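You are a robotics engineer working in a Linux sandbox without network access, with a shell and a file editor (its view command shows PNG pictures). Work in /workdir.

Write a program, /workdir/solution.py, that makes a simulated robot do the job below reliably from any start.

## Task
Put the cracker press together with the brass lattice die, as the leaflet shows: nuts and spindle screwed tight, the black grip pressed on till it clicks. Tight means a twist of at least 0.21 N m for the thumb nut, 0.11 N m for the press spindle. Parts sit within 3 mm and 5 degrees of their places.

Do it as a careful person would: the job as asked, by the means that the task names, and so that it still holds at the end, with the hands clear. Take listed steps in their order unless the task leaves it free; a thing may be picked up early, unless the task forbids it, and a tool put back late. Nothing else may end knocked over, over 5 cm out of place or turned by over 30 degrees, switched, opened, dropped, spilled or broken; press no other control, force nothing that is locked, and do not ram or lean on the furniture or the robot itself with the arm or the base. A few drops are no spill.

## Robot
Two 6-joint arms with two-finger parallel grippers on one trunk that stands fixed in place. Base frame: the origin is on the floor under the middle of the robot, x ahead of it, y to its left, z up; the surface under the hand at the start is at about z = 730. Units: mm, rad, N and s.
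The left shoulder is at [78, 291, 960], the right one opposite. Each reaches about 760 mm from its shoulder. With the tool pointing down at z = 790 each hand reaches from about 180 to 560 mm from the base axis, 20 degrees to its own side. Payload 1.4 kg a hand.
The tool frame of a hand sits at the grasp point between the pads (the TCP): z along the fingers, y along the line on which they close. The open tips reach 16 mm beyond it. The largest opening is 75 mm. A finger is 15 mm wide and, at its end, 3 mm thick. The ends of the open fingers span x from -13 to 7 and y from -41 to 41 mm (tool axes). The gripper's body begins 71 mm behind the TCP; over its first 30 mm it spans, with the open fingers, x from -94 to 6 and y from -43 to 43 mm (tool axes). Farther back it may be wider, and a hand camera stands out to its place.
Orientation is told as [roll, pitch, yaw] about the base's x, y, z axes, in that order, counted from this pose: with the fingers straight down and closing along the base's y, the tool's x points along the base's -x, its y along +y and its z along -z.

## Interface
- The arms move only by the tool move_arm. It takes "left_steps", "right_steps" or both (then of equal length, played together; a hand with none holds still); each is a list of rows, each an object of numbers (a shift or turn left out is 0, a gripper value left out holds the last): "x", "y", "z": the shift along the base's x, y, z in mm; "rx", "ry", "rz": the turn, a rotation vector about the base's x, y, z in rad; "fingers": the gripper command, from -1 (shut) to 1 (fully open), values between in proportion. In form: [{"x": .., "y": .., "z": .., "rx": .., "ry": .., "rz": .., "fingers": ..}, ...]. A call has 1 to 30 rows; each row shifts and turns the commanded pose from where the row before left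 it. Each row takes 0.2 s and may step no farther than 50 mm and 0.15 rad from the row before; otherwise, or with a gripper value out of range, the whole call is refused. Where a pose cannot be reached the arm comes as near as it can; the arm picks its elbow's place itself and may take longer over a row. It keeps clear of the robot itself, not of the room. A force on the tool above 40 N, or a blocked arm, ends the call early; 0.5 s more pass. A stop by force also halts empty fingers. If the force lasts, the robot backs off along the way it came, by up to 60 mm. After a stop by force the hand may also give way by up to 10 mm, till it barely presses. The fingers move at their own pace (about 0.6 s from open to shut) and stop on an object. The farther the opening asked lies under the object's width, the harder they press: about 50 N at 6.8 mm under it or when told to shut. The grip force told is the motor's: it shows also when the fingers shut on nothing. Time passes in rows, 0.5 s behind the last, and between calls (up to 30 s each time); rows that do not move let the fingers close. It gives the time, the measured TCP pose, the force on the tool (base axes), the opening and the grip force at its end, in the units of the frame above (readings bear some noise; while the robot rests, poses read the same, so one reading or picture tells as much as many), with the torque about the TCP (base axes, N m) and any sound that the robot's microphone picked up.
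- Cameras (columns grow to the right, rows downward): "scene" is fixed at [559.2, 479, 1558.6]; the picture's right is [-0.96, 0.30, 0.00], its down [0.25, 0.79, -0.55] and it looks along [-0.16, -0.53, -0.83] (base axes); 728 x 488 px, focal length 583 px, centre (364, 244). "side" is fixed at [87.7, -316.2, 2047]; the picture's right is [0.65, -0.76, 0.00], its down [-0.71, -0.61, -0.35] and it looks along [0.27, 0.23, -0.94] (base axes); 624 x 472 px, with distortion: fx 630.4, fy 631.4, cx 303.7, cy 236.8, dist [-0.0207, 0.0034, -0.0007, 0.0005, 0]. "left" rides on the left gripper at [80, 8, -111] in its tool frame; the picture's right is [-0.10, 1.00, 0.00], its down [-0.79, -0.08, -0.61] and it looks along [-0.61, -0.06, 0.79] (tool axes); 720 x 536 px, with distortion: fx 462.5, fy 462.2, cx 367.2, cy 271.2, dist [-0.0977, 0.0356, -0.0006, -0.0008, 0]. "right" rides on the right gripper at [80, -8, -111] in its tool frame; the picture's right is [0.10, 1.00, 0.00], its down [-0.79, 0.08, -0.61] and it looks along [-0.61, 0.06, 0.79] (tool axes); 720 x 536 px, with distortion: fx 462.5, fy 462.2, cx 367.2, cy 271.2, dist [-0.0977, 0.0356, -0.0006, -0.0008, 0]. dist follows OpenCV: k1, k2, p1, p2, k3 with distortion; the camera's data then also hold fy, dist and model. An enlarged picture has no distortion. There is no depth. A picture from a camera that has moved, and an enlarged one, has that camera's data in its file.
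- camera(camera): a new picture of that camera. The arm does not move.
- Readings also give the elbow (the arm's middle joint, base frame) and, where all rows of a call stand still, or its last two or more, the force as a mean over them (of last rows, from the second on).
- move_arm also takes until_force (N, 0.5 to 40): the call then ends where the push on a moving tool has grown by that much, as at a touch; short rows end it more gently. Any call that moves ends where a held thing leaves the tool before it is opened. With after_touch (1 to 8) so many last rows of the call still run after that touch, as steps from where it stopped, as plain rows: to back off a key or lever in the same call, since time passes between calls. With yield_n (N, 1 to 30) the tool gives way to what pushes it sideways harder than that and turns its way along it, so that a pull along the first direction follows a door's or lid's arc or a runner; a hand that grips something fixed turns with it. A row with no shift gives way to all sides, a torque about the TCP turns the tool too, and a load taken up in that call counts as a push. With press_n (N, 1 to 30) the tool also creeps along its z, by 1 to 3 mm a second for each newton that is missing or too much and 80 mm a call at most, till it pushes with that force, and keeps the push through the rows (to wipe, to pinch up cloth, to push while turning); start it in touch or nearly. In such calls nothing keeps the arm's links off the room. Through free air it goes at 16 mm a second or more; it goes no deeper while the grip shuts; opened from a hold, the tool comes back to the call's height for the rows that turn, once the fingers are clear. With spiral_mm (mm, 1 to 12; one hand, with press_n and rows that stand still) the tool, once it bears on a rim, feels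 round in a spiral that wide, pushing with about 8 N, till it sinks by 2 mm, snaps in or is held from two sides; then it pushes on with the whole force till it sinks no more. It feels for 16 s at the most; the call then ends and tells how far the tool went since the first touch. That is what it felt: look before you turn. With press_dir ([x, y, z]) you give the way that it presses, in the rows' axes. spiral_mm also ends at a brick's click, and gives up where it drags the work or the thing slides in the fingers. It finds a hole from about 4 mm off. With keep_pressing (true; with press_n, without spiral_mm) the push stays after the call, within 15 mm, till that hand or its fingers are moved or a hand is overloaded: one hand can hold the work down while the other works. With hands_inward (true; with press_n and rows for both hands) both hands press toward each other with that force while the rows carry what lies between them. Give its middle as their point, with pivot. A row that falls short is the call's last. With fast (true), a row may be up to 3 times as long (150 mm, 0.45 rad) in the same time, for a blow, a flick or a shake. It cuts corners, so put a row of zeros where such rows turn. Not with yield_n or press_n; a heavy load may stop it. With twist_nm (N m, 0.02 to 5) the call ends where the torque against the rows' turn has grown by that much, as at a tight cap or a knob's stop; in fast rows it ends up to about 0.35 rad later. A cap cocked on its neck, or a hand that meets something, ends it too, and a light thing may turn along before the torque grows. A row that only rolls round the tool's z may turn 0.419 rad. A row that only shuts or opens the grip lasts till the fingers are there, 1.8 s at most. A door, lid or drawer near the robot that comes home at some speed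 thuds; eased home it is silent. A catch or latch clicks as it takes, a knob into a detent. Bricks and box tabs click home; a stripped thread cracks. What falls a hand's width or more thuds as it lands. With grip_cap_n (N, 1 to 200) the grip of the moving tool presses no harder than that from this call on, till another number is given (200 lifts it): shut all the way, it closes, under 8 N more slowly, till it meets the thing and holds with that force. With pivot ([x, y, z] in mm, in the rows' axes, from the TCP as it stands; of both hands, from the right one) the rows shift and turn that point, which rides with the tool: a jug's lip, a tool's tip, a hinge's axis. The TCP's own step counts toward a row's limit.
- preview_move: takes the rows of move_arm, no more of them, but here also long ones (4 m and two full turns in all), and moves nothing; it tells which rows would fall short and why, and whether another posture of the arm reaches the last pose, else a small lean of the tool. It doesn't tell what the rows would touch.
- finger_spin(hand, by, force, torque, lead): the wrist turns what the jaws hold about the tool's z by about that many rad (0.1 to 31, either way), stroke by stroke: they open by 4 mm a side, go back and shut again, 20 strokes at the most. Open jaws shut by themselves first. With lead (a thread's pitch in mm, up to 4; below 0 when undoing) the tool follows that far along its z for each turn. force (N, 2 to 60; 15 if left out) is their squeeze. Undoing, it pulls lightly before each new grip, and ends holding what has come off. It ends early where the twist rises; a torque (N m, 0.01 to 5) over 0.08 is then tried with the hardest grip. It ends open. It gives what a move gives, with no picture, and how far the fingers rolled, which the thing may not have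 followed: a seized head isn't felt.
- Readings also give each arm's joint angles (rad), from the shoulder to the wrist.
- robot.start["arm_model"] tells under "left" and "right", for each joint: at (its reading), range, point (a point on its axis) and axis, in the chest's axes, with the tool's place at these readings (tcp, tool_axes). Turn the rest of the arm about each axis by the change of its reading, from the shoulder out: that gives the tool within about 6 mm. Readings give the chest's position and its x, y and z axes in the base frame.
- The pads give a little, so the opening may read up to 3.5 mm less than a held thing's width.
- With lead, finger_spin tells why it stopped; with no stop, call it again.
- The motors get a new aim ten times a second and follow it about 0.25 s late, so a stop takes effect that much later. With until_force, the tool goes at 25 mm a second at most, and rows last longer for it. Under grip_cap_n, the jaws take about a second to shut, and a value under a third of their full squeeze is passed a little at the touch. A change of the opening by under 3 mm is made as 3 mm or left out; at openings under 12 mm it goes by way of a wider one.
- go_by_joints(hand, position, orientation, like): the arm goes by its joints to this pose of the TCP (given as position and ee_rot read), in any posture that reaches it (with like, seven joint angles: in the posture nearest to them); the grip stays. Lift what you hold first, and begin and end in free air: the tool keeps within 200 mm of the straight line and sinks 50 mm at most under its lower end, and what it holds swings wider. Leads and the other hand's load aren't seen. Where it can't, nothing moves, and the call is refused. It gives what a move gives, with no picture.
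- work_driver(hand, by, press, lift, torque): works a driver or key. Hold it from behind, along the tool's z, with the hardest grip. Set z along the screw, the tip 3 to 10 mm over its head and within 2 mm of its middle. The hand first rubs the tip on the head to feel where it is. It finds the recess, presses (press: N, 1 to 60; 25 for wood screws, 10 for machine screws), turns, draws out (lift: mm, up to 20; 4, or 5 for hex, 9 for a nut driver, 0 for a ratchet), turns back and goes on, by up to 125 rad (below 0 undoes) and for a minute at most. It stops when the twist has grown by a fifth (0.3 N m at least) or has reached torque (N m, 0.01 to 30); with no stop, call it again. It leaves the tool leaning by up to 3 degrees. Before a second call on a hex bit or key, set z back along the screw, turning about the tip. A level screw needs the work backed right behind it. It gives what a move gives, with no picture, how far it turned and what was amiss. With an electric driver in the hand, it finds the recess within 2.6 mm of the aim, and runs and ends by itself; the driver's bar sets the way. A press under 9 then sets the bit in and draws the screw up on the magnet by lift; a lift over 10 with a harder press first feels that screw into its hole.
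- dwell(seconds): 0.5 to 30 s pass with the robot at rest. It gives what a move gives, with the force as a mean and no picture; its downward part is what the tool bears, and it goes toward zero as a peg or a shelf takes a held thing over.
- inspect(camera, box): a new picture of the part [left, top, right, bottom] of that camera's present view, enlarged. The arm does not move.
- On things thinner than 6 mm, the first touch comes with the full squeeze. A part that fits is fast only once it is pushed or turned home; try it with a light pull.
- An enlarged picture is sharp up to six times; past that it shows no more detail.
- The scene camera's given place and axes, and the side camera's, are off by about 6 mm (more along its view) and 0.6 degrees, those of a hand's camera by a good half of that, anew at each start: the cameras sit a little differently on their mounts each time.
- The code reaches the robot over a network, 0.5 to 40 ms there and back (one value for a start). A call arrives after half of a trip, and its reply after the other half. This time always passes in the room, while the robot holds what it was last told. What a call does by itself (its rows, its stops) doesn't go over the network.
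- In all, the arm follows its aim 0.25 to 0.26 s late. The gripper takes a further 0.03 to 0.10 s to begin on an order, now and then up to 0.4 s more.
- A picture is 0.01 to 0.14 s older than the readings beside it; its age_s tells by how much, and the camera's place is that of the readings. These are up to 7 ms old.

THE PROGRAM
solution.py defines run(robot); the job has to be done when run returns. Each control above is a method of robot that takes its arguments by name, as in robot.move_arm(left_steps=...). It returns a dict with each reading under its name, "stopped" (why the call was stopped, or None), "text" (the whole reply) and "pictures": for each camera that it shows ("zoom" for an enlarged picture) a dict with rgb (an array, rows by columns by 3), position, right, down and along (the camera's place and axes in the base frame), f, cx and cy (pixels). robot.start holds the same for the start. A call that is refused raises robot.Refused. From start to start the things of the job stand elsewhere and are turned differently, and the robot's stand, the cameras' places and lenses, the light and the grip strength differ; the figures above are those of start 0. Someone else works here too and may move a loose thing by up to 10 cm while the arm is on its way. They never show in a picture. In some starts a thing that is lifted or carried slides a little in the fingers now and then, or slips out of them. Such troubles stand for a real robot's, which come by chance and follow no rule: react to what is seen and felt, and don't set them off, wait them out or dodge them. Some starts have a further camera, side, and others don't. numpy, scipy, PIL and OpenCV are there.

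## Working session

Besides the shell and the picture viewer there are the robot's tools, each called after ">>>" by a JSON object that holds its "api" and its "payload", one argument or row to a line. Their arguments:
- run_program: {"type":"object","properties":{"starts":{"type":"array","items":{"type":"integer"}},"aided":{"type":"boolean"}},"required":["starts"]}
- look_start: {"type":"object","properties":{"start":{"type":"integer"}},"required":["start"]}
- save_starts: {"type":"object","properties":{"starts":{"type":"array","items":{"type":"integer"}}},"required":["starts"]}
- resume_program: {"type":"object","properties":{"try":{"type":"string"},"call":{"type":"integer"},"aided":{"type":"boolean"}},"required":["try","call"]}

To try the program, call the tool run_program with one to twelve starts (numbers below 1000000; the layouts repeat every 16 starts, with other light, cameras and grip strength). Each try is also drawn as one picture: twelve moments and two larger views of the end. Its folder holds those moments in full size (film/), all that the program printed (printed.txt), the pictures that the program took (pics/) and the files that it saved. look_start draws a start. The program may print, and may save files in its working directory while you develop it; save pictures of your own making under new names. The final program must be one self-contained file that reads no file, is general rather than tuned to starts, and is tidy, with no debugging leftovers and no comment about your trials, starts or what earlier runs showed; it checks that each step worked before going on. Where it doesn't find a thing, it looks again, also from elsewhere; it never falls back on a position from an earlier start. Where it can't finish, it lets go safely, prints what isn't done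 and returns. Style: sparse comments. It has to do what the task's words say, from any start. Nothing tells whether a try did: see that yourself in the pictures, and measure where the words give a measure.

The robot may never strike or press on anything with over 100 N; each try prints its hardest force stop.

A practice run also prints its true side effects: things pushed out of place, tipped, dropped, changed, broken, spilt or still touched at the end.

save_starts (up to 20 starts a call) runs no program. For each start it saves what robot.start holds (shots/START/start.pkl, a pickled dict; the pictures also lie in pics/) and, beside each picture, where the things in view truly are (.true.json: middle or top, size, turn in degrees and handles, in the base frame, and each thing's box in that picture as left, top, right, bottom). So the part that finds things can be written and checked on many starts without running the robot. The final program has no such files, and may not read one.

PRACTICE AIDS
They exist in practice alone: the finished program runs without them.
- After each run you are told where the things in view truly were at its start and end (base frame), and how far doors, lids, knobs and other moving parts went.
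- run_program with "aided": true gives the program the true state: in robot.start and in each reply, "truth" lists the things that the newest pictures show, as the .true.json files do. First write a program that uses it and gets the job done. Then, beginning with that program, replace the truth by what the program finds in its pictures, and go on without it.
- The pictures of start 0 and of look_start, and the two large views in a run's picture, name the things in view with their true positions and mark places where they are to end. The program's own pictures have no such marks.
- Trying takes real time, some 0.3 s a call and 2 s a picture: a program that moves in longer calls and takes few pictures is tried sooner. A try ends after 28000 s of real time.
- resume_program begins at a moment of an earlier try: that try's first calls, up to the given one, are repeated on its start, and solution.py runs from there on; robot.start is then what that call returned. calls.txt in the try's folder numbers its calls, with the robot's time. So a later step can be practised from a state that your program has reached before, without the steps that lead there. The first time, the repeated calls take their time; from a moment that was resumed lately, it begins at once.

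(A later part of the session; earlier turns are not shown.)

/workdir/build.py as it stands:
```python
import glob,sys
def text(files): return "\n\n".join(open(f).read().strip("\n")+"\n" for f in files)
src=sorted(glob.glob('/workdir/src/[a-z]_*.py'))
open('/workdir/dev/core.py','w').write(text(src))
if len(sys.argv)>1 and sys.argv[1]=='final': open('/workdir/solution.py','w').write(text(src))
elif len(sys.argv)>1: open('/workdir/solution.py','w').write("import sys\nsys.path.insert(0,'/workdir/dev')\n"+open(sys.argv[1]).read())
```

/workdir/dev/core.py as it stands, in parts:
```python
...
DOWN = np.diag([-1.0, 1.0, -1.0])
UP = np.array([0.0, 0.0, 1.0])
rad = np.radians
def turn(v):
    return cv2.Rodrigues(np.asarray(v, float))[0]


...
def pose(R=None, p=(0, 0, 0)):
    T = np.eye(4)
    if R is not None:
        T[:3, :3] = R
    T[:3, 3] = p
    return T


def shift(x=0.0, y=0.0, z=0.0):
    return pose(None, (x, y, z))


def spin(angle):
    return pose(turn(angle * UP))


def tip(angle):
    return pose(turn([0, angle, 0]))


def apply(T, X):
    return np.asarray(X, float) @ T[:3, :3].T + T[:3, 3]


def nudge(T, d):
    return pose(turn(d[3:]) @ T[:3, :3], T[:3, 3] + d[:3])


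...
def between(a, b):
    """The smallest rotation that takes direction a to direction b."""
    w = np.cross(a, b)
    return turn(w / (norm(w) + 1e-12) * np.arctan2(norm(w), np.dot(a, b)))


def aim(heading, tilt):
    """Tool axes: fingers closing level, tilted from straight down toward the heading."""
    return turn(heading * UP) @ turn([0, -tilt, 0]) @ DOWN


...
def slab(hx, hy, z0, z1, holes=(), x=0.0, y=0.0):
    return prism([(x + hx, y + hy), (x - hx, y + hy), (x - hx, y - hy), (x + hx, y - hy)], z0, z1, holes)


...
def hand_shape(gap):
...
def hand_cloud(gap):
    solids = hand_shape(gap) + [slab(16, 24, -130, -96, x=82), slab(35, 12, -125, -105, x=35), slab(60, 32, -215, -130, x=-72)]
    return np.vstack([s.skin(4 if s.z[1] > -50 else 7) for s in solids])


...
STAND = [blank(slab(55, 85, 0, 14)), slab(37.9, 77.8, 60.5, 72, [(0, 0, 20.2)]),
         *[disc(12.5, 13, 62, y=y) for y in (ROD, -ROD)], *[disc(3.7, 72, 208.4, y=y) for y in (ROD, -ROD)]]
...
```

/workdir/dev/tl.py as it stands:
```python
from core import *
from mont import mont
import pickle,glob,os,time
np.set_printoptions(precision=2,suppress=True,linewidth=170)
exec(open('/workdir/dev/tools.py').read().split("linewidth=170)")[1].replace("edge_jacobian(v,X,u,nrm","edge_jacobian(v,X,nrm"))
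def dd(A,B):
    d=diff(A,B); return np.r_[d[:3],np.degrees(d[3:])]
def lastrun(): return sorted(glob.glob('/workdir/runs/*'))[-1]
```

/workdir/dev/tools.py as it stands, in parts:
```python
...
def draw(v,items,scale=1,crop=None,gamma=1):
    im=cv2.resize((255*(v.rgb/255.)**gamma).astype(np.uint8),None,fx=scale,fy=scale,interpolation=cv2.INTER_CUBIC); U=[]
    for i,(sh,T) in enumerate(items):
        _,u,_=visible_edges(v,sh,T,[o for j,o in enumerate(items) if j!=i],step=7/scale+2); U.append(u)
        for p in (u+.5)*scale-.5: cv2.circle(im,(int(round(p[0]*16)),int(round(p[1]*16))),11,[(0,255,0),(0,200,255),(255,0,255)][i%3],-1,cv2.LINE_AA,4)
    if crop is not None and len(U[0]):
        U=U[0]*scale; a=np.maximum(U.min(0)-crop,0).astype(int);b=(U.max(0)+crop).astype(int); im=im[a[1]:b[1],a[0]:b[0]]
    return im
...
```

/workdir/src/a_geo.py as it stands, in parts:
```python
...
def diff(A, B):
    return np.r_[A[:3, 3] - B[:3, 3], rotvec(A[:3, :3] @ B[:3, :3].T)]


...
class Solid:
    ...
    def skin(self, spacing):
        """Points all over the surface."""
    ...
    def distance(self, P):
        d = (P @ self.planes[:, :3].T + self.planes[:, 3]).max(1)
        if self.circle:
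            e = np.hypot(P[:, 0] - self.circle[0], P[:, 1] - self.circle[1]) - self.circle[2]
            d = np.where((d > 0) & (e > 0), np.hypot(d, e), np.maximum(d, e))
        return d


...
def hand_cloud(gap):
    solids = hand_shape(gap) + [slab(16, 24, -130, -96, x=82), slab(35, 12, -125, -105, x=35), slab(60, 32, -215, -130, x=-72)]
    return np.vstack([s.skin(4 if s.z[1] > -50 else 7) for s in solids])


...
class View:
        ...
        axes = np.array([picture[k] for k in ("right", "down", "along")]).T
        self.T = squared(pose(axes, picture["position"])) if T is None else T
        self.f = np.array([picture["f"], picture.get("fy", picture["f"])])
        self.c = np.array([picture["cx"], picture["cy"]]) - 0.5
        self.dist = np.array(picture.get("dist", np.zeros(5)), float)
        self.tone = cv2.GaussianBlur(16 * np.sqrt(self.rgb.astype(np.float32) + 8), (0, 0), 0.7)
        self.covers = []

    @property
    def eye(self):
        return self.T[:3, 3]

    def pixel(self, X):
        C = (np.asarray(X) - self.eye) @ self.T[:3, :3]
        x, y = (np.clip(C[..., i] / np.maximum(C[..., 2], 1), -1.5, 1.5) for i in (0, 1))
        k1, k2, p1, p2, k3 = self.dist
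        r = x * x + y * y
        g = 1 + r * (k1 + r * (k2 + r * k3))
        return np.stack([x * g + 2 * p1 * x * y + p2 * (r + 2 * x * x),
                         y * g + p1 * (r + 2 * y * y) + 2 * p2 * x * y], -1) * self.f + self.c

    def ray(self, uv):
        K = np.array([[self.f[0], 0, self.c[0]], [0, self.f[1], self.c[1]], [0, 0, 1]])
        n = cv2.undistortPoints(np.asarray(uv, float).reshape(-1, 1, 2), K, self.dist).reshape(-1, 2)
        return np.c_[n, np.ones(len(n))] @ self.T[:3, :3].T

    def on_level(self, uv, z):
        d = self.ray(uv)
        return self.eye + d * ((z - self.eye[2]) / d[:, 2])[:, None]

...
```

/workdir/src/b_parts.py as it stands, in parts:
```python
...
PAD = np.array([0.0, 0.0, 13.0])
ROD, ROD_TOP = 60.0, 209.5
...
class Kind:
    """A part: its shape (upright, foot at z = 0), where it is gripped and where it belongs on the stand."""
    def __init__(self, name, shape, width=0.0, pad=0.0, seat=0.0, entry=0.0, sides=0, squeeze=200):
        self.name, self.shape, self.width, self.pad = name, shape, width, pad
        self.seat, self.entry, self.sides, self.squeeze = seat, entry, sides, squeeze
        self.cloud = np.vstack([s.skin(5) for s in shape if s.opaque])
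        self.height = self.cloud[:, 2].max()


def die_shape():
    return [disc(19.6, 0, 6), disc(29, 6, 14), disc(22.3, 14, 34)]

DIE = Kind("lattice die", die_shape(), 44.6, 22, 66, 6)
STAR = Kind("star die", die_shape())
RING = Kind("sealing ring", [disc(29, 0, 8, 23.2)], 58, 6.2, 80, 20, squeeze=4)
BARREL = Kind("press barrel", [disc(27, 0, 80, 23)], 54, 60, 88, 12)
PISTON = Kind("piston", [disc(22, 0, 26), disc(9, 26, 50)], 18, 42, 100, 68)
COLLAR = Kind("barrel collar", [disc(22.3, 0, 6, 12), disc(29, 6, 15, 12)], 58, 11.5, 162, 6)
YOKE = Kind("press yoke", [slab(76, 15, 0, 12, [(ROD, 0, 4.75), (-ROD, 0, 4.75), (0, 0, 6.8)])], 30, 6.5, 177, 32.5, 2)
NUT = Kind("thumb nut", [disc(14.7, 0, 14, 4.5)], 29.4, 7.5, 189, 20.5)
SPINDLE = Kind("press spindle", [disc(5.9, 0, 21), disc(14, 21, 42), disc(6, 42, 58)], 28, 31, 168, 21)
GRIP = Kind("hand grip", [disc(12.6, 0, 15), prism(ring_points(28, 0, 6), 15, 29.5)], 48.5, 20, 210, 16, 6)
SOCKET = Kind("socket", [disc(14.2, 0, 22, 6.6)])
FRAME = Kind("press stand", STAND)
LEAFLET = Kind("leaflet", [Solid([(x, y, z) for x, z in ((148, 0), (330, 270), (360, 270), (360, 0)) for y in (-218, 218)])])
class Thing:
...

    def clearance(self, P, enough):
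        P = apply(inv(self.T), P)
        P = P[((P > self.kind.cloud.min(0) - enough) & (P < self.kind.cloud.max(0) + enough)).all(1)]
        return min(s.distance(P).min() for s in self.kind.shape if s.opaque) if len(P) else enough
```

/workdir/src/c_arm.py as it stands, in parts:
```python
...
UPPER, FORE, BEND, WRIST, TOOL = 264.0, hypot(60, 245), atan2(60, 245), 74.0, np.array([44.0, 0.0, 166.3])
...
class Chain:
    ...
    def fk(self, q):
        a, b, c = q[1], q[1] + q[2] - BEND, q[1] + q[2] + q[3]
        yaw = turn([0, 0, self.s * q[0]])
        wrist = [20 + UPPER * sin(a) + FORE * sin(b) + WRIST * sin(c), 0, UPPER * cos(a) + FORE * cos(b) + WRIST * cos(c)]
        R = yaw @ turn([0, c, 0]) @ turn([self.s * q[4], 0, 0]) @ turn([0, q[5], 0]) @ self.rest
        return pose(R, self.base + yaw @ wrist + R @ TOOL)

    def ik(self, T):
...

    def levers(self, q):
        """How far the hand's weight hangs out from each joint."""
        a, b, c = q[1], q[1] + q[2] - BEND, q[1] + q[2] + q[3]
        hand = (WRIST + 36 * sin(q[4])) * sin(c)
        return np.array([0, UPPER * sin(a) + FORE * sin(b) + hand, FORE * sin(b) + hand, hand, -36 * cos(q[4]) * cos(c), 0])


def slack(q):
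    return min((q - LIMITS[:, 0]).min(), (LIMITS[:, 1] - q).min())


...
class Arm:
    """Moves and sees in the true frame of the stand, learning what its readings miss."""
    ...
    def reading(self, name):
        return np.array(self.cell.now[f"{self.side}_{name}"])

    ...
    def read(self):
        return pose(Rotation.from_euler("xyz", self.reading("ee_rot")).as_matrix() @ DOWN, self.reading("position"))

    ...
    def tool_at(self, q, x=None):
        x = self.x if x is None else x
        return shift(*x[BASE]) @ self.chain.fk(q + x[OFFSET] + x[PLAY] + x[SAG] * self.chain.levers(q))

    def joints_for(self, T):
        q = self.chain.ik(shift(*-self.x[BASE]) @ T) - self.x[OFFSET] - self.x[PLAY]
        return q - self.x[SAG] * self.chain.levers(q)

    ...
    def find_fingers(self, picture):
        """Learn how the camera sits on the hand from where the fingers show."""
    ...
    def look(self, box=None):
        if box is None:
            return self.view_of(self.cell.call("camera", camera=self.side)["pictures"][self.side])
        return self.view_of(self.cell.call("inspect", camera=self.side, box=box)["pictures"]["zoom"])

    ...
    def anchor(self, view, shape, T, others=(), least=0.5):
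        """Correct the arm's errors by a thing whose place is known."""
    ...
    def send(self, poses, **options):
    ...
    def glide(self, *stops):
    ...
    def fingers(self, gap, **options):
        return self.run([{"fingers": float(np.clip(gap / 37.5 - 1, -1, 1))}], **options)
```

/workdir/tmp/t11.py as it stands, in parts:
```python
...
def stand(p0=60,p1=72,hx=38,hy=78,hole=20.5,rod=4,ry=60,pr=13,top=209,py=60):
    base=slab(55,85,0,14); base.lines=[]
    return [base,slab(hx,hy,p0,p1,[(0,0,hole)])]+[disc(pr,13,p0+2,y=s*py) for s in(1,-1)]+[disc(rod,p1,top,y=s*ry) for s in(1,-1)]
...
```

```bash
cd /workdir; python3 - <<'E'
s=open('src/c_arm.py').read()
s=s.replace('''    def levers(self, q):''','''    def links(self, q):
        """Points along the forearm and wrist."""
        a, b, c = q[1], q[1] + q[2] - BEND, q[1] + q[2] + q[3]
        elbow, fore, wrist = (n * np.array([sin(t), 0, cos(t)]) for n, t in ((UPPER, a), (FORE, b), (WRIST, c)))
        points = [elbow + t * fore for t in np.linspace(0, 1, 9)] + [elbow + fore + t * wrist for t in (0.5, 1)]
        return self.base + (np.array(points) + (20, 0, 0)) @ turn([0, 0, self.s * q[0]]).T

    def levers(self, q):''')
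open('src/c_arm.py','w').write(s)
E
cat > src/d_cell.py <<'E'
# ---------------------------------------------------------------- the work place

BOARD = 742.0
HAND = Kind("hand", hand_shape(75) + [slab(90, 35, -260, -95, x=-10)])
PARK = np.array([-0.45, -0.1, 1.75, 1.2, pi / 2, 0.0])


class Trouble(Exception):
    pass


class Cell:
    """The robot, what stands around it, and ways between."""

    def __init__(self, robot):
        self.robot, self.now = robot, dict(robot.start)
        self.arms = [Arm(self, side) for side in ("left", "right")]
        self.stand, self.things = None, []

    def call(self, name, **arguments):
        reply = getattr(self.robot, name)(**arguments)
        self.now.update(reply)
        return reply

    def other(self, arm):
        return self.arms[arm is self.arms[0]]

    def around(self, T, *skip):
        """What may hide a thing at T."""
        return [(t.kind.shape, t.T) for t in self.things
                if t not in skip and t.kind is not LEAFLET and norm(t.T[:2, 3] - T[:2, 3]) < 220]

    def room(self, arm, tool, gap, load=None, skip=(), enough=25.0):
        """The least distance between the arm, with its load, and anything else."""
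        P, L = apply(tool, hand_cloud(round(gap))), arm.chain.links(arm.chain.ik(tool))
        if load:
            P = np.vstack([P, apply(tool @ load.T, load.kind.cloud)])
        least = min(enough, (P[:, 2] + np.maximum(0, 14 - 0.25 * norm(P - tool[:3, 3], axis=1))).min() - BOARD)
        for t in self.things + [Thing(HAND, self.other(arm).tool)]:
            if t not in skip:
                least = min(least, t.clearance(P, enough), t.clearance(L, enough + 42) - 42)
        return least

    def travel(self, arm, goal, gap=None):
        """Go to the joint angles by the shortest clear way that is found."""
        gap = max(arm.gap, gap or 0)

        def room(q):
            return self.room(arm, arm.tool_at(q), gap, arm.load)

        def raised(q):
            T, out = arm.tool_at(q), [q]
            outward = np.r_[T[:2, 3] - arm.chain.base[:2], 0]
            outward /= norm(outward)
            for up, back in ((40, 0), (90, 0), (150, 0), (220, 0), (290, 0), (30, 70), (90, 120), (220, 120)):
                for lift in (0, 0.25, 0.5, 0.8):
                    via = arm.joints_for(nudge(T, np.r_[up * UP - back * outward, lift * np.cross(outward, UP)]))
                    if slack(via) > 0:
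                        out.append(via)
                        break
            return out

        ends = [(arm.tool_at(q), 0.7 * room(q)) for q in (arm.q, goal)]

        def length(a, b):
            return norm((a - b) * (450, 450, 350, 240, 170, 90))

        def clear(a, b):
            for t in np.linspace(0, 1, int(length(a, b) / 14) + 3)[1:]:
                q = a + t * (b - a)
                T = arm.tool_at(q)
                if room(q) < min(16, *(r + 0.12 * norm(T[:3, 3] - E[:3, 3]) for E, r in ends)):
                    return False
            return True

        first, last = raised(arm.q), raised(goal)
        nodes = first + last + [PARK * (0, 1, 1, 1, 1, 1), PARK]
        n, end = len(first), len(first) + len(last)
        ways = [[0, i, *via, j, n] for i in range(n) for j in range(n, end) for via in ([], [end], [end + 1])]
        ways = [list(dict.fromkeys(w)) for w in ways]
        ways.sort(key=lambda w: sum(length(nodes[i], nodes[j]) + 25 for i, j in zip(w, w[1:])))
        known = {}
        for way in ways:
            legs = list(zip(way, way[1:]))
            if all(known.get(leg, True) for leg in legs):
                for i, j in legs:
                    known[i, j] = known.get((i, j)) or clear(nodes[i], nodes[j])
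                    if not known[i, j]:
                        break
                else:
                    return arm.glide(*(nodes[i] for i in way[1:]))
        raise Trouble(f"no clear way for the {arm.side} arm")

    # ------------------------------------------------------------ choosing grasps

    def strain(self, arm, tool, rise):
        """How awkward it is to work between this pose and one higher by rise; inf when out of reach."""
        qs = [arm.joints_for(shift(z=z) @ tool) for z in (-3, rise)]
        if min(map(slack, qs)) < 0.02:
            return np.inf
        return sum(0.1 / (slack(q) + 0.05) + 0.25 * q[5] ** 2 + 0.5 * (q[4] - pi / 2) ** 2 for q in qs)

    def easiest(self, arm, tools, rise, gap, skip, least=1.0):
        """The best of some tool poses, with its cost."""
        best = np.inf, None
        for cost, tool in sorted(((self.strain(arm, T, rise), T) for T in tools), key=lambda c: c[0]):
            if cost >= best[0]:
                break
            room = self.room(arm, tool, gap, skip=skip)
            if room > least:
                room = min(room, *(self.room(arm, shift(z=z) @ tool, gap, skip=skip) for z in np.linspace(rise, 0, 4)[:-1]))
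                if room > least and cost + 12 / (room + 1) < best[0]:
                    best = cost + 12 / (room + 1), tool
        return best


def grasps(kind, tilt, T):
    """Tool poses that hold a part at T with the tool tilted so far from its axis."""
    hold = shift(z=kind.pad) @ pose(aim(0, tilt)) @ shift(*-PAD)
    return [T @ spin(a) @ hold for a in np.arange(0, 2 * pi - 1e-6, 2 * pi / (kind.sides or 48))]
E
cat > dev/dbg.py <<'E'
from tl import *
import core
LOG=None
def P(*a):
    global LOG
    if LOG is None: LOG=open('log.txt','w')
    print(*a,file=LOG,flush=True)
class Spy:
    def __init__(s,robot,n=0): s.r=robot; s.n=n; s.start=robot.start; s.truth={}; s.note(robot.start); s.rec=[]
    def note(s,r):
        for t in r.get('truth') or []:
            k=t['name']
            if k=='thumb nut': continue
            s.truth[k]=t
        if r.get('truth'):
            n=[t for t in r['truth'] if t['name']=='thumb nut']
            s.nuts=list({tuple(t['centre']):t for t in n}.values())
    def __getattr__(s,name):
        def f(**kw):
            s.n+=1
            r=getattr(s.r,name)(**kw); s.note(r)
            if r.get('stopped'): P('   STOP',s.n,name,r['stopped'])
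            return r
        return f
def tp(spy,name):
    t=spy.truth[name]; return t['centre'],t['yaw'],t['tilt']
def checkpoint(cell,name,extra=None):
    r=cell.robot; cell.robot=None; now=cell.now; cell.now={k:v for k,v in now.items() if k!='pictures'}
    pickle.dump((r.n,cell,extra),open(f'ck_{name}.pkl','wb')); cell.robot=r; cell.now=now; P('CHECKPOINT',name,r.n,'t',cell.now['time_s'])
def restore(robot,path):
    n,cell,extra=pickle.load(open(path,'rb')); cell.robot=Spy(robot,n); cell.now.update(robot.start); return cell,extra
def keep(name,obj): pickle.dump(obj,open(name+'.pkl','wb'))
def shot(name,v,items=(),scale=1,gamma=.8): cv2.imwrite(name+'.png',draw(v,list(items),scale,None,gamma)[...,::-1])
E
cat >> src/b_parts.py <<'E'


KINDS = {}
E
python3 - <<'E'
s=open('/workdir/src/b_parts.py').read()
s=s.replace("\n\nKINDS = {}\n","")
s=s.replace('''        self.height = self.cloud[:, 2].max()
''','''        self.height = self.cloud[:, 2].max()

    def __reduce__(self):  # DEV
        return next(k for k, v in globals().items() if v is self)  # DEV
''')
open('/workdir/src/b_parts.py','w').write(s)
s=open('/workdir/build.py').read()
s=s.replace("open('/workdir/solution.py','w').write(text(src))","open('/workdir/solution.py','w').write(__import__('re').sub(r'\\n\\n\\n+( +)',r'\\n\\n\\1',''.join(l for l in text(src).splitlines(True) if '# DEV' not in l)))")
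open('/workdir/build.py','w').write(s)
E
python3 build.py
cat > tmp/t14.py <<'E'
import sys; sys.path.insert(0,'dev')
from tl import *
import json
K={k.name:k for k in(DIE,STAR,RING,BARREL,PISTON,COLLAR,YOKE,NUT,SPINDLE,GRIP)}
class R: pass
for i in range(16):
    r=R(); r.start=pickle.load(open(f'shots/{i}/start.pkl','rb')); c=Cell(r); th={}
    for f in glob.glob(f'shots/{i}/pics/*.true.json'):
        for t in json.load(open(f))['things']: th[t['name'],tuple(t['centre'])]=t
    for t in th.values():
        if t['name']=='press stand': c.stand=shift(*t['centre'][:2],742); c.things+=[Thing(FRAME,c.stand),Thing(LEAFLET,c.stand),Thing(SOCKET,c.stand@shift(82,-151))]
        elif t['name'] in K: c.things.append(Thing(K[t['name']],shift(*t['centre'][:2],742)@spin(rad(t['yaw']))))
    for a in c.arms:
        T=a.chain.fk(PARK); c.now[a.side+'_position']=T[:3,3]; c.now[a.side+'_ee_rot']=Rotation.from_matrix(T[:3,:3]@DOWN).as_euler('xyz')
    out=f'{i:2d} {c.stand[:2,3]} '; t0=time.time()
    for k in(DIE,RING,BARREL,PISTON,COLLAR,YOKE,NUT,GRIP):
      for t in [t for t in c.things if t.kind is k]:
        res=[]
        for a in c.arms:
            for th_ in rad(np.arange(-40,51,5)):
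                seat=c.stand@shift(y=-ROD*(k is NUT),z=k.seat)@spin(pi/2)
                if k is PISTON: seat=seat@shift(z=10)
                p=c.easiest(a,grasps(k,th_,seat),k.entry+12,k.width+3,[t],0)
                if p[1] is None: continue
                g=c.easiest(a,grasps(k,th_,t.T),k.height-k.pad+30,k.width+10,[t])
                res.append((p[0]+g[0],a.side[0],round(np.degrees(th_))))
        b=min(res,default=(np.inf,'-',0)); out+=f'| {k.name.split()[-1][:4]} {b[1]}{b[2]:3d} {b[0]:4.1f} '
        if k not in(NUT,GRIP): c.things.remove(t); break
    print(out,round(time.time()-t0))
print(T)
E
python3 tmp/t14.py
```

```text
 0 [485. -75.] | die r 45  2.2 | ring r 45  4.9 | barr r 50  2.3 | pist l 45  1.7 | coll l 35  2.6 | yoke l 45  4.3 | nut r 20  3.6 | nut r 20  2.9 | grip r 35  1.7  64
 1 [485.  25.] | die l 30  2.3 | ring r 45  5.1 | barr l 25  2.0 | pist l 40  1.5 | coll l 25  2.3 | yoke r 40  3.8 | nut l 40  2.6 | nut l 45  2.7 | grip r 40  2.0  75
 2 [485. -25.] | die l 35  2.4 | ring r 45  5.0 | barr l 25  2.2 | pist l 40  1.6 | coll l 30  2.4 | yoke l 40  4.0 | nut r 25  2.8 | nut r 35  2.6 | grip r 40  1.8  69
 3 [485.  25.] | die l 35  2.3 | ring r 45  5.1 | barr l 25  2.4 | pist r 50  1.5 | coll l 25  2.3 | yoke r 40  3.8 | nut l 45  2.5 | nut r 35  3.2 | grip r 45  1.7  68
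 4 [485. -75.] | die r 40  4.5 | ring r 45  4.9 | barr l 50  2.5 | pist r 50  1.5 | coll l 35  2.6 | yoke r 35  3.8 | nut r 25  2.6 | nut r 30  2.6 | grip r 40  1.6  62Traceback (most recent call last):
  File "/workdir/tmp/t14.py", line 15, in <module>
    out=f'{i:2d} {c.stand[:2,3]} '; t0=time.time()
                  ~~~~~~~^^^^^^
TypeError: 'NoneType' object is not subscriptable
```

```bash
cd /workdir; ls shots/5/pics; grep -l "press stand" shots/*/pics/*.true.json | cut -d/ -f2 | sort -n | uniq | tr '\n' ' '; python3 - <<'E'
import json,glob
for f in glob.glob('/workdir/shots/5/pics/*.true.json'): print(f,[t['name'] for t in json.load(open(f))['things']])
E
cat > tmp/t15.py <<'E'
exec(open('tmp/t14.py').read().split("    out=f")[0].replace('range(16)','range(1)'))
import timeit
a=c.arms[0]; T=grasps(DIE,.5,c.stand@shift(z=66))[0]
for s in('c.room(a,T,50)','a.joints_for(T)','c.strain(a,T,20)','a.tool','apply(T,hand_cloud(50))','c.things[0].clearance(P,25)'):
    P=apply(T,hand_cloud(50)); print(s,timeit.timeit(s,globals=globals(),number=50)/50*1e3)
E
python3 tmp/t15.py
```

```text
000_left.json
000_left.png
000_left.true.json
000_right.json
000_right.png
000_right.true.json
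000_scene.json
000_scene.png
000_scene.true.json
000_side.json
000_side.png
000_side.true.json
0 1 2 3 4 7 8 9 10 12 13 14 15 /workdir/shots/5/pics/000_side.true.json ['lattice die', 'sealing ring', 'press barrel', 'piston', 'barrel collar', 'press yoke', 'thumb nut', 'thumb nut', 'press spindle', 'hand grip', 'star die', 'orange t-shirt', 'folded teal t-shirt', 'folded teal t-shirt']
/workdir/shots/5/pics/000_scene.true.json ['lattice die', 'sealing ring', 'press barrel', 'piston', 'barrel collar', 'press yoke', 'thumb nut', 'thumb nut', 'press spindle', 'hand grip', 'star die', 'orange t-shirt', 'folded teal t-shirt', 'folded teal t-shirt']
/workdir/shots/5/pics/000_right.true.json ['lattice die', 'sealing ring', 'press barrel', 'piston', 'barrel collar', 'press yoke', 'thumb nut', 'thumb nut', 'press spindle', 'hand grip', 'star die', 'orange t-shirt', 'folded teal t-shirt', 'folded teal t-shirt']
/workdir/shots/5/pics/000_left.true.json ['lattice die', 'sealing ring', 'press barrel', 'piston', 'barrel collar', 'press yoke', 'thumb nut', 'thumb nut', 'press spindle', 'hand grip', 'star die', 'orange t-shirt', 'folded teal t-shirt', 'folded teal t-shirt']
c.room(a,T,50) 7.628692059997775
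a.joints_for(T) 0.03189001999999164
c.strain(a,T,20) 0.08338765999724274
a.tool 0.07602986000165401
apply(T,hand_cloud(50)) 0.03527361999658751
c.things[0].clearance(P,25) 0.19111653999971168
```

```bash
cd /workdir; python3 - <<'E'
s=open('src/b_parts.py').read()
s=s.replace('''        self.height = self.cloud[:, 2].max()
''','''        self.low, self.high = self.cloud.min(0), self.cloud.max(0)
        self.height, self.middle = self.high[2], (self.low + self.high) / 2
''')
s=s[:s.index('    def clearance')]+'''    @property
    def middle(self):
        return apply(self.T, self.kind.middle)

    def clearance(self, P, enough):
        """The least distance to the points, which are given as rows x, y, z."""
        reach = abs(self.T[:3, :3]) @ (self.kind.high - self.kind.middle) + enough
        for i, mid in zip((2, 1, 0), self.middle[::-1]):
            P = P[:, abs(P[i] - mid) < reach[i]]
            if not P.size:
                return enough
        P = (P.T - self.T[:3, 3]) @ self.T[:3, :3]
        return min(s.distance(P).min() for s in self.kind.shape if s.opaque)
'''
open('src/b_parts.py','w').write(s)
s=open('src/a_geo.py').read()
s=s.replace("d = (P @ self.planes[:, :3].T + self.planes[:, 3]).max(1)","d = (self.planes[:, :3] @ P.T + self.planes[:, 3:]).max(0)")
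s=s.replace("s.skin(4 if s.z[1] > -50 else 7)","s.skin(4 if s.z[1] > -50 else 7 if s.z[1] > -90 else 10)")
open('src/a_geo.py','w').write(s)
s=open('src/d_cell.py').read()
a=s.index("        P, L = apply(tool"); b=s.index("    def travel")
s=s[:a]+'''        P = hand_cloud(round(gap))
        if load:
            P = np.vstack([P, apply(load.T, load.kind.cloud)])
        grace = np.maximum(0, 12 + 0.25 * np.minimum(P[:, 2], 0))
        P, links = tool[:3, :3] @ P.T + tool[:3, 3:], arm.chain.links(arm.chain.ik(tool)).T
        least = min(enough, (P[2] + grace).min() - BOARD)
        for t in self.things + [Thing(HAND, self.other(arm).tool)]:
            if t not in skip:
                least = min(least, t.clearance(P, least))
                if t.kind.height > 100 or t.kind is HAND:
                    least = min(least, t.clearance(links, least + 42) - 42)
        return least

'''+s[b:]
s=s.replace("least = min(least, t.clearance(P, least))","least = min(least, t.clearance(P, max(least, 0)))").replace("t.clearance(links, least + 42)","t.clearance(links, max(least, 0) + 42)")
a=s.index("    def easiest"); b=s.index("def grasps")
s=s[:a]+'''    def options(self, arm, tools, rise):
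        rated = ((self.strain(arm, T, rise), T) for T in tools)
        return sorted((r for r in rated if r[0] < np.inf), key=lambda r: r[0])

    def easiest(self, arm, options, rise, gap, skip, bound=np.inf):
        """The best of some rated tool poses once the room around them is counted too."""
        best = bound, None
        for cost, tool in options:
            if cost >= best[0]:
                break
            worst = cost
            for z in np.linspace(0, rise, 4):
                room = self.room(arm, shift(z=z) @ tool, gap, skip=skip, enough=12)
                worst = max(worst, cost + 12 / (room + 1) - 12 / 13 if room > 0 else np.inf)
                if worst >= best[0]:
                    break
            else:
                best = worst, tool
        return best

    def plan(self, thing, seat, rise, arms=None):
        """The easiest way to take a thing and set it at the seat in one grasp: cost, arm, and both tool poses."""
        kind, ways = thing.kind, []
        for arm, tilt in itertools.product(arms or self.arms, rad(np.arange(-50, 111, 5))):
            take = self.options(arm, grasps(kind, tilt, thing.T), kind.hover)
            put = take and self.options(arm, grasps(kind, tilt, seat), rise)
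            if put:
                ways.append((2 * (tilt - rad(25)) ** 2, arm, take, put))
        best = np.inf, None, None, None
        for base, arm, take, put in sorted(ways, key=lambda w: w[0] + w[2][0][0] + w[3][0][0]):
            a, first = self.easiest(arm, take, kind.hover, kind.width + 10, [thing], best[0] - base - put[0][0])
            if first is not None:
                b, last = self.easiest(arm, put, rise, kind.width + 3, [thing], best[0] - base - a)
                if last is not None:
                    best = base + a + b, arm, first, last
        return best


'''+s[b:]
open('src/d_cell.py','w').write(s)
s=open('src/b_parts.py').read()
s=s.replace('''(self.low + self.high) / 2
''','''(self.low + self.high) / 2
        self.hover = self.height - pad + 25
''')
open('src/b_parts.py','w').write(s)
s=open('tmp/t14.py').read()
s=s.replace("if t['name']=='press stand': c.stand=shift(*t['centre'][:2],742);","if t['name']=='star die': c.stand=shift(t['centre'][0]+135,t['centre'][1]-240,742);").replace("elif t['name'] in K","if t['name'] in K")
a=s.index("        res=[]");b=s.index("        if k not in")
s=s[:a]+'''        seat=c.stand@shift(y=-ROD*(k is NUT),z=k.seat+10*(k is PISTON))@spin(pi/2)
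        cost,arm,A,B=c.plan(t,seat,k.entry+12)
        hd=lambda T: np.degrees(atan2(-T[0,1],T[1,1]))
        out+=f'|{k.name.split()[-1][:4]} '+(f'{arm.side[0]}{np.degrees(atan2(-A[2,0],-A[2,2])):3.0f} {hd(A):4.0f} {hd(B):4.0f} {cost:4.1f}' if arm else '-'*18)
'''+s[b:]
open('tmp/t14.py','w').write(s)
E
python3 build.py; python3 tmp/t14.py
```

```text
 0 [485. -75.] |die r 40   47    7  0.9|ring r 45   50   -0  2.0|barr r 50   30   -0  1.3|pist r 30   20   22  0.6|coll l 35  -10  -60  0.7|yoke l 45  -90  -90  2.6|nut r 20   37   22  1.7|nut r 25   -7   22  0.9|grip r 30  -16   30  0.7 4
 1 [485.  25.] |die l 30   -1   -8  0.9|ring r 45   64   -0  2.1|barr l 25  -15  -60  0.8|pist l 35  -15  -30  0.5|coll l 30   -7  -53  0.6|yoke r 40   82   90  2.1|nut l 35  -58  -38  0.6|nut l 45  -65  -38  0.8|grip r 35   40   30  1.0 4
 2 [485. -25.] |die l 30  -12   -8  1.0|ring r 45   47   -0  2.1|barr l 25  -13  -60  0.9|pist l 35  -27  -30  0.5|coll l 30   -2  -53  0.6|yoke l 40  -90  -90  2.3|nut r 25   -0   30  0.7|nut r 30   22   30  0.6|grip r 35   48   30  0.8 4
 3 [485.  25.] |die l 30   -0   -8  0.8|ring r 45   62   -0  2.2|barr l 40  -34   -0  1.1|pist r 40   54   30  0.6|coll l 30  -13  -53  0.5|yoke r 40   80   90  2.1|nut l 40  -61  -38  0.5|nut r 30   40   30  1.4|grip r 40   42   30  0.8 4
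 4 [485. -75.] |die r 40   76    7  2.6|ring r 45   40   -0  2.0|barr l 45  -29   -8  1.3|pist l 40  -15  -30  0.8|coll l 35  -13  -60  0.7|yoke r 35   55   90  2.0|nut r 30    5   22  0.6|nut r 30   -0   22  0.6|grip r 35  -23   30  0.6 4
 5 [485. -25.] |die r 30   58    7  0.8|ring r 35    3   -0  2.3|barr l 30  -27  -75  1.1|pist r 40   45   30  0.6|coll l 30  -17  -53  0.6|yoke r 35   79   90  2.2|nut r 30    5   30  0.5|nut r 30    5   30  0.5|grip r 35   11   30  0.7 4
 6 [485.  25.] |die l 30   -6   -8  0.8|ring l 40  -49   -0  2.2|barr l 25  -18  -60  0.7|pist r 40   55   30  0.6|coll l 30    0  -53  0.6|yoke r 40   -8   90  2.7|nut r 30    5   30  0.5|nut l 40  -66  -38  0.6|grip r 30   32   30  3.8 4
 7 [535. -75.] |die r 45   45    7  1.0|ring l 45  -58   -0  2.3|barr l 50  -23   -8  1.4|pist r 40   37   22  0.6|coll l 45  -10  -15  1.1|yoke r 50   79   90  7.4|nut r 30   -3   22  0.6|nut r 30  -15   22  0.7|grip r 35   -3   30  0.6 3
 8 [485. -25.] |die r 30   43    7  0.9|ring r 45   52   -0  2.1|barr l 25   -4  -60  0.8|pist l 35  -23  -30  0.6|coll l 30  -10  -53  0.6|yoke r 40   87   90  6.1|nut r 35    7   30  0.5|nut r 35   79   30  2.1|grip r 35   15   30  0.7 4
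 9 [485. -75.] |die r 45   50    7  1.0|ring r 45   54   -0  2.0|barr l 45  -25   -8  1.3|pist r 35   42   30  0.5|coll l 35  -12  -60  0.7|yoke l 45  -40  -90  2.2|nut r 30   -0   22  0.5|nut r 25  -10   22  0.8|grip r 30   29   30  0.8 4
10 [485. -75.] |die r 45   51    7  1.0|ring r 45   52   -0  2.0|barr r 45   15   -0  1.3|pist r 35   42   30  0.5|coll l 35  -10  -60  0.8|yoke l 45  -90  -90  2.7|nut r 20    2   22  1.0|nut r 25   26   22  0.8|grip r 30   -5   30  0.6 4
11 [485.  25.] |die l 30   -8   -8  0.9|ring r 40   60   -0  2.2|barr l 25  -15  -60  0.8|pist l 35  -20  -30  0.5|coll l 25  -28  -45  2.3|yoke r 40   71   90  1.9|nut l 35  -50  -38  0.6|nut r 30   12   30  0.5|grip r 40   26   30  0.7 4
12 [ 535. -125.] |die l 50  -22  -15  1.5|ring r 45   46   -0  1.9|barr r 40   38   -0  0.8|pist r 35   43   22  1.0|coll l 50  -11  -15  2.3|yoke r-35   90  -90  7.0|nut r 30  -19   15  0.7|nut r 30  -18   15  0.5|grip r 30   -1   30  1.2 4
13 [ 485. -125.] |die r 30   43   -0  0.7|ring r 45   45   -0  2.0|barr r 45    8   -0  1.1|pist r 35   28   22  0.5|coll r 45   40    7  1.1|yoke r 30   90   90  3.2|nut r 30    9   15  0.6|nut r 25   -9   15  0.9|grip r 25   11   30  1.0 4
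14 [485. -25.] |die l 30  -12   -8  1.0|ring r 40   51   -0  2.1|barr l 25  -15  -60  0.9|pist r 40   45   30  0.6|coll l 30   -5  -53  0.6|yoke l 40  -77  -90  1.9|nut r 30   -7   30  0.7|nut r 30   28   30  0.6|grip r 35    3   30  0.6 4
15 [485. -25.] |die l 30  -15   -8  1.0|ring r 40   52   -0  2.1|barr l 40  -41   -0  1.3|pist r 35   15   30  0.5|coll l 30  -16  -53  0.6|yoke l 40  -57  -90  1.8|nut r 25   23   30  0.9|nut r 30    4   30  0.5|grip r 35  -19   30  0.7 4
[[  -0.86    0.43    0.26  302.63]
 [   0.42    0.9    -0.13 -417.25]
 [  -0.29    0.     -0.96 1020.4 ]
 [   0.      0.      0.      1.  ]]
```

```bash
cd /workdir; cat >> src/c_arm.py <<'E'

    def settle(self, goal, within=0.4, point=PAD, tries=7):
        """Creep up on a pose: each joint's command leads it by at least what its friction needs."""
        for _ in range(tries):
            error = diff(goal @ shift(*point), self.tool @ shift(*point))
            if norm(error[:3]) < within and norm(error[3:]) < within / 70:
                return True
            q, cmd = self.q, self.chain.ik(self.cmd)
            miss = self.joints_for(goal) - q
            way = np.sign(miss) * (abs(miss) > within / np.array([1100, 1100, 900, 600, 450, 200]))
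            lead = np.maximum(0.003 - way * (cmd - q), 0)
            self.send([self.chain.fk(cmd + way * (abs(miss) + np.minimum(lead, 0.01)))])
        return False
E
cat >> src/d_cell.py <<'E'


def facing(target, heading, tilt, distance):
    """The tool pose whose camera has the target clear of the fingers."""
    R = aim(heading, tilt)
    return pose(R, target - R @ (np.array([80, 0, -110]) + distance * np.array([-0.37, 0, 0.93])))
E
cat >> dev/dbg.py <<'E'
KN={k.name:k for k in(DIE,STAR,RING,BARREL,PISTON,COLLAR,YOKE,NUT,SPINDLE,GRIP)}
def truepose(t):
    k=KN[t['name']]
    T=shift(*t['centre'])@spin(rad(t['yaw']))
    if t['tilt']>45: T=T@spin(pi/2)@tip(pi/2)
    return T@shift(*-k.middle)
def setup(robot):
    spy=Spy(robot); c=Cell(spy); t=spy.truth['star die']['centre']
    c.stand=shift(t[0]+135,t[1]-240,742); c.things=[Thing(FRAME,c.stand),Thing(LEAFLET,c.stand),Thing(SOCKET,c.stand@shift(82,-151))]
    c.things+=[Thing(KN[t['name']],truepose(t)) for t in list(spy.truth.values())+spy.nuts if t['name'] in KN]
    for a in c.arms:
        P('fingers',a.find_fingers(robot.start['pictures'][a.side]))
    for a in c.arms: c.travel(a,PARK)
    for a in c.arms:
        target=apply(c.stand,(0,0,90)); d=target-a.chain.base; h0=atan2(d[1],d[0])
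        for dh,tilt,dist in((0,20,330),(35,35,300),(-35,35,300),(0,50,260),(0,10,260)):
            q=a.joints_for(facing(target,h0+rad(dh),rad(tilt),dist))
            if slack(q)<0 or c.room(a,a.tool_at(q),75)<20: P('skip',dh,tilt); continue
            c.travel(a,q); v=a.look(); T0=v.T; s=a.anchor(v,STAND,c.stand,c.around(c.stand,c.things[0])); P(a.side,round(s,2),dd(T0,v.T))
        c.travel(a,PARK)
    return c
E
cat > tmp/e1.py <<'E'
from dbg import *
def run(robot):
    c=setup(robot); checkpoint(c,'cal')
    P([k for k in c.call('camera',camera='left')])
    a=c.arms[0]; rng=np.random.default_rng(0)
    die=next(t for t in c.things if t.kind is DIE)
    cost,a,A,B=c.plan(die,c.stand@shift(z=DIE.seat),20)
    rec=[]; send=a.send
    def spy(poses,**kw):
        q0,c0=a.q,a.chain.ik(a.cmd); r=send(poses,**kw); rec.append((q0,c0,a.q,a.chain.ik(a.cmd),dd(G,a.tool))); return r
    for base in(shift(z=50)@A,shift(z=45)@B):
        c.travel(a,a.joints_for(base)); a.send=spy
        for i in range(10):
            G=nudge(base,np.r_[rng.normal(0,1.2,3),rng.normal(0,.004,3)]); n=len(rec); ok=a.settle(G)
            P(ok,[round(norm(r[4][:3]),1) for r in rec[n:]],dd(G,a.tool))
        a.send=send
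    keep('rec',rec); P(c.now['time_s'])
E
python3 build.py tmp/e1.py
```

```text
(no output)
```

>>> {"api": "run_program", "payload": {
  "starts": [2],
  "aided": true
}}

```text
start 2: the program crashed; ended at 79 s after 76 calls; force stops 0; side effects: none; picture: runs/010_start2/film.png
truly, at the start (base frame, mm): lattice die middle [465.0, 222.0, 759.0], turned 168.0 degrees; sealing ring middle [384.0, 89.0, 746.0], turned 100.0 degrees; press barrel middle [579.0, 178.0, 782.0], turned 55.0 degrees; piston middle [485.0, 111.0, 767.0], turned -19.0 degrees; barrel collar middle [582.0, 267.0, 749.0], turned 6.0 degrees; press yoke middle [355.0, -35.0, 748.0], turned -90.0 degrees; thumb nut middle [367.0, -286.0, 749.0], turned 60.0 degrees; thumb nut middle [605.0, -114.0, 749.0], turned -8.0 degrees; press spindle middle [540.0, -278.0, 756.0], turned -15.0 degrees; hand grip middle [441.0, -156.0, 757.0], turned -12.0 degrees; star die middle [350.0, 215.0, 759.0], turned -90.0 degrees; press stand middle [485.0, -25.0, 847.0], turned -90.0 degrees; orange t-shirt middle [560.0, -478.0, 752.0], its own corners (two of the hem, then the upper outer ends) [[583.0, -529.0, 733.0], [554.0, -474.0, 732.0], [622.0, -446.0, 731.0], [445.0, -522.0, 731.0]], the middle of its top edge [525.0, -433.0, 732.0], 22% lying open; plywood work board middle [570.0, -25.0, 747.0], turned -90.0 degrees; folded teal t-shirt middle [443.0, -777.0, 761.0], turned -89.0 degrees; folded teal t-shirt middle [454.0, -784.0, 740.0], turned -91.0 degrees
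truly, at the end (base frame, mm): lattice die middle [465.0, 222.0, 759.0], turned 168.0 degrees; sealing ring middle [384.0, 89.0, 746.0], turned 100.0 degrees; press barrel middle [579.0, 178.0, 782.0], turned 55.0 degrees; piston middle [485.0, 111.0, 767.0], turned -19.0 degrees; barrel collar middle [582.0, 267.0, 749.0], turned 6.0 degrees; press yoke middle [355.0, -35.0, 748.0], turned -90.0 degrees; thumb nut middle [367.0, -286.0, 749.0], turned 60.0 degrees; thumb nut middle [605.0, -114.0, 749.0], turned -8.0 degrees; press spindle middle [540.0, -278.0, 756.0], turned -15.0 degrees; hand grip middle [441.0, -156.0, 757.0], turned -12.0 degrees; star die middle [350.0, 215.0, 759.0], turned -90.0 degrees; press stand middle [485.0, -25.0, 847.0], turned -90.0 degrees; plywood work board middle [570.0, -25.0, 747.0], turned -90.0 degrees; leaflet middle [734.0, -25.0, 875.0], turned -90.0 degrees; orange t-shirt middle [560.0, -478.0, 752.0], its own corners (two of the hem, then the upper outer ends) [[583.0, -529.0, 733.0], [554.0, -474.0, 732.0], [622.0, -446.0, 731.0], [445.0, -522.0, 731.0]], the middle of its top edge [525.0, -433.0, 732.0], 22% lying open
Traceback (most recent call last):
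  File "solution.py", line 14, in run
    c.travel(a,a.joints_for(base)); a.send=spy
    ~~~~~~~~^^^^^^^^^^^^^^^^^^^^^^
  File "/workdir/dev/core.py", line 783, in travel
    raise Trouble(f"no clear way for the {arm.side} arm")
core.Trouble: no clear way for the left arm
```

```bash
cd /workdir; cat $(ls -d runs/* | tail -1)/log.txt
```

```text
fingers 0.49450919032096863
fingers 0.5925788879394531
left 0.89 [ 1.44  2.18 -2.89  0.15  2.13  0.23]
left 0.84 [-0.18  0.23  0.6  -0.24 -0.31  0.14]
left 0.88 [ 0.48 -0.37  0.16  0.16  0.26  0.22]
left 0.88 [ 0.71 -1.46 -0.79  0.04  0.13  0.03]
skip 0 10
right 0.8 [-3.01  6.62  0.17  0.99 -1.04 -0.33]
right 0.78 [-0.83 -2.26 -0.25 -0.37 -0.36 -0.19]
right 0.84 [-2.05  0.   -0.41  0.47 -0.41  0.01]
right 0.84 [-0.87 -0.96 -0.92 -0.09 -0.04 -0.3 ]
skip 0 10
CHECKPOINT cal 20 t 36.0
['stopped', 'text', 'taken', 'truth', 'pictures']
False [np.float64(0.7), np.float64(1.2), np.float64(2.0), np.float64(1.2), np.float64(0.4), np.float64(0.5), np.float64(2.0)] [ 1.52  0.27  1.31  0.11 -0.18  0.07]
False [np.float64(1.5), np.float64(1.2), np.float64(1.9), np.float64(1.4), np.float64(1.4), np.float64(0.6), np.float64(1.4)] [-0.61 -1.16 -0.42 -0.06  0.29 -0.21]
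True [np.float64(1.3), np.float64(0.9), np.float64(1.7), np.float64(0.4)] [ 0.19  0.29 -0.07  0.06 -0.03 -0.15]
True [np.float64(1.1), np.float64(0.4)] [-0.31 -0.11  0.17 -0.16  0.01  0.12]
True [np.float64(0.9), np.float64(1.0), np.float64(0.6), np.float64(0.3)] [ 0.26  0.05  0.06 -0.07 -0.18  0.05]
False [np.float64(1.5), np.float64(1.3), np.float64(0.8), np.float64(1.2), np.float64(1.3), np.float64(2.8), np.float64(2.6)] [ 1.95  0.42  1.64 -0.16 -0.16  0.03]
True [np.float64(2.0), np.float64(0.3)] [ 0.02  0.2   0.17  0.06 -0.04 -0.05]
False [np.float64(0.6), np.float64(1.3), np.float64(0.6), np.float64(2.1), np.float64(1.4), np.float64(1.9), np.float64(0.5)] [ 0.18 -0.42 -0.09  0.01 -0.13 -0.18]
False [np.float64(1.4), np.float64(1.1), np.float64(3.0), np.float64(1.3), np.float64(1.2), np.float64(0.9), np.float64(1.1)] [ 0.54 -0.59  0.81  0.04 -0.22  0.03]
False [np.float64(0.7), np.float64(0.8), np.float64(1.9), np.float64(1.9), np.float64(1.1), np.float64(1.6), np.float64(0.9)] [-0.64 -0.57 -0.35 -0.14 -0.02 -0.04]
```

```bash
cd /workdir; cat > tmp/t16.py <<'E'
import sys; sys.path.insert(0,'dev')
from dbg import *
n,c,_=pickle.load(open('runs/010_start2/ck_cal.pkl','rb'))
die=next(t for t in c.things if t.kind is DIE)
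cost,a,A,B=c.plan(die,c.stand@shift(z=DIE.seat),20)
for z in(0,20,45,80,150): print(z,c.room(a,shift(z=z)@B,75),c.room(a,shift(z=z)@B,48),a.joints_for(shift(z=z)@B))
E
python3 tmp/t16.py; sed -n 22,30p runs/010_start2/calls.txt | cut -c1-400; ls runs/010_start2
```

```text
0 -3.1026093893569593 9.121372573288482 [0.7  0.85 1.22 0.64 1.83 0.52]
20 -3.1026093893569593 9.121372573288482 [0.7  0.83 1.17 0.71 1.83 0.52]
45 -2.995075012854934 9.121372573288482 [0.7  0.81 1.1  0.79 1.83 0.52]
80 3.9295322836704445 16.250840745490805 [0.7  0.8  0.98 0.93 1.83 0.52]
150 25.0 25.0 [0.7  0.92 0.47 1.31 1.83 0.52]
22 39.6 s move_arm
23 40.4 s move_arm
24 41.1 s move_arm
25 41.8 s move_arm
26 42.5 s move_arm
27 43.3 s move_arm
28 44.0 s move_arm
29 44.7 s move_arm
30 45.5 s move_arm
calls.txt
ck_cal.pkl
film
film.png
log.txt
pics
printed.txt
solution.py
```

```bash
cd /workdir; cat > tmp/e1.py <<'E'
from dbg import *
def run(robot):
    c,_=restore(robot,'/workdir/runs/010_start2/ck_cal.pkl')
    rng=np.random.default_rng(0)
    die=next(t for t in c.things if t.kind is DIE)
    cost,a,A,B=c.plan(die,c.stand@shift(z=DIE.seat),20)
    rec=[]
    c.travel(a,a.joints_for(shift(z=50)@A)); q0=a.chain.ik(a.cmd); x=np.zeros(6)
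    for d in [0]*2+[1.5]*12+[0]*2+[-1.5]*18+[0]*2+[4]*6+[-4]*6+[12,-12,16,-16,20,-20,0,0]:
        x=x+d*1e-3; a.send([a.chain.fk(q0+x)]); rec.append((x,a.q-q0,np.array(a.reading('joint angles'))[[0,1,3,4,5,6]]-q0,a.reading('wrist_force')))
    keep('rec',rec); P(c.now['time_s'],a.reading('position'),a.reading('ee_rot'),a.reading('joint angles').tolist())
E
python3 build.py tmp/e1.py
```

```text
(no output)
```

>>> {"api": "resume_program", "payload": {
  "try": "010_start2",
  "call": 20,
  "aided": true
}}

```text
start 2: the program ran to its end; ended at 81 s after 57 calls; force stops 0; side effects: none; picture: runs/011_start2/film.png
truly, at the start (base frame, mm): lattice die middle [465.0, 222.0, 759.0], turned 168.0 degrees; sealing ring middle [384.0, 89.0, 746.0], turned 100.0 degrees; press barrel middle [579.0, 178.0, 782.0], turned 55.0 degrees; piston middle [485.0, 111.0, 767.0], turned -19.0 degrees; barrel collar middle [582.0, 267.0, 749.0], turned 6.0 degrees; press yoke middle [355.0, -35.0, 748.0], turned -90.0 degrees; thumb nut middle [367.0, -286.0, 749.0], turned 60.0 degrees; thumb nut middle [605.0, -114.0, 749.0], turned -8.0 degrees; press spindle middle [540.0, -278.0, 756.0], turned -15.0 degrees; hand grip middle [441.0, -156.0, 757.0], turned -12.0 degrees; star die middle [350.0, 215.0, 759.0], turned -90.0 degrees; press stand middle [485.0, -25.0, 847.0], turned -90.0 degrees; orange t-shirt middle [560.0, -478.0, 752.0], its own corners (two of the hem, then the upper outer ends) [[583.0, -529.0, 733.0], [554.0, -474.0, 732.0], [622.0, -446.0, 731.0], [445.0, -522.0, 731.0]], the middle of its top edge [525.0, -433.0, 732.0], 22% lying open; plywood work board middle [570.0, -25.0, 747.0], turned -90.0 degrees; folded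 teal t-shirt middle [443.0, -777.0, 761.0], turned -89.0 degrees; folded teal t-shirt middle [454.0, -784.0, 740.0], turned -91.0 degrees
truly, at the end (base frame, mm): lattice die middle [465.0, 222.0, 759.0], turned 168.0 degrees; sealing ring middle [384.0, 89.0, 746.0], turned 100.0 degrees; press barrel middle [579.0, 178.0, 782.0], turned 55.0 degrees; piston middle [485.0, 111.0, 767.0], turned -19.0 degrees; barrel collar middle [582.0, 267.0, 749.0], turned 6.0 degrees; press yoke middle [355.0, -35.0, 748.0], turned -90.0 degrees; thumb nut middle [367.0, -286.0, 749.0], turned 60.0 degrees; thumb nut middle [605.0, -114.0, 749.0], turned -8.0 degrees; press spindle middle [540.0, -278.0, 756.0], turned -15.0 degrees; hand grip middle [441.0, -156.0, 757.0], turned -12.0 degrees; star die middle [350.0, 215.0, 759.0], turned -90.0 degrees; press stand middle [485.0, -25.0, 847.0], turned -90.0 degrees; plywood work board middle [570.0, -25.0, 747.0], turned -90.0 degrees; leaflet middle [734.0, -25.0, 875.0], turned -90.0 degrees; orange t-shirt middle [560.0, -478.0, 752.0], its own corners (two of the hem, then the upper outer ends) [[583.0, -529.0, 733.0], [554.0, -474.0, 732.0], [622.0, -446.0, 731.0], [445.0, -522.0, 731.0]], the middle of its top edge [525.0, -433.0, 732.0], 22% lying open
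```

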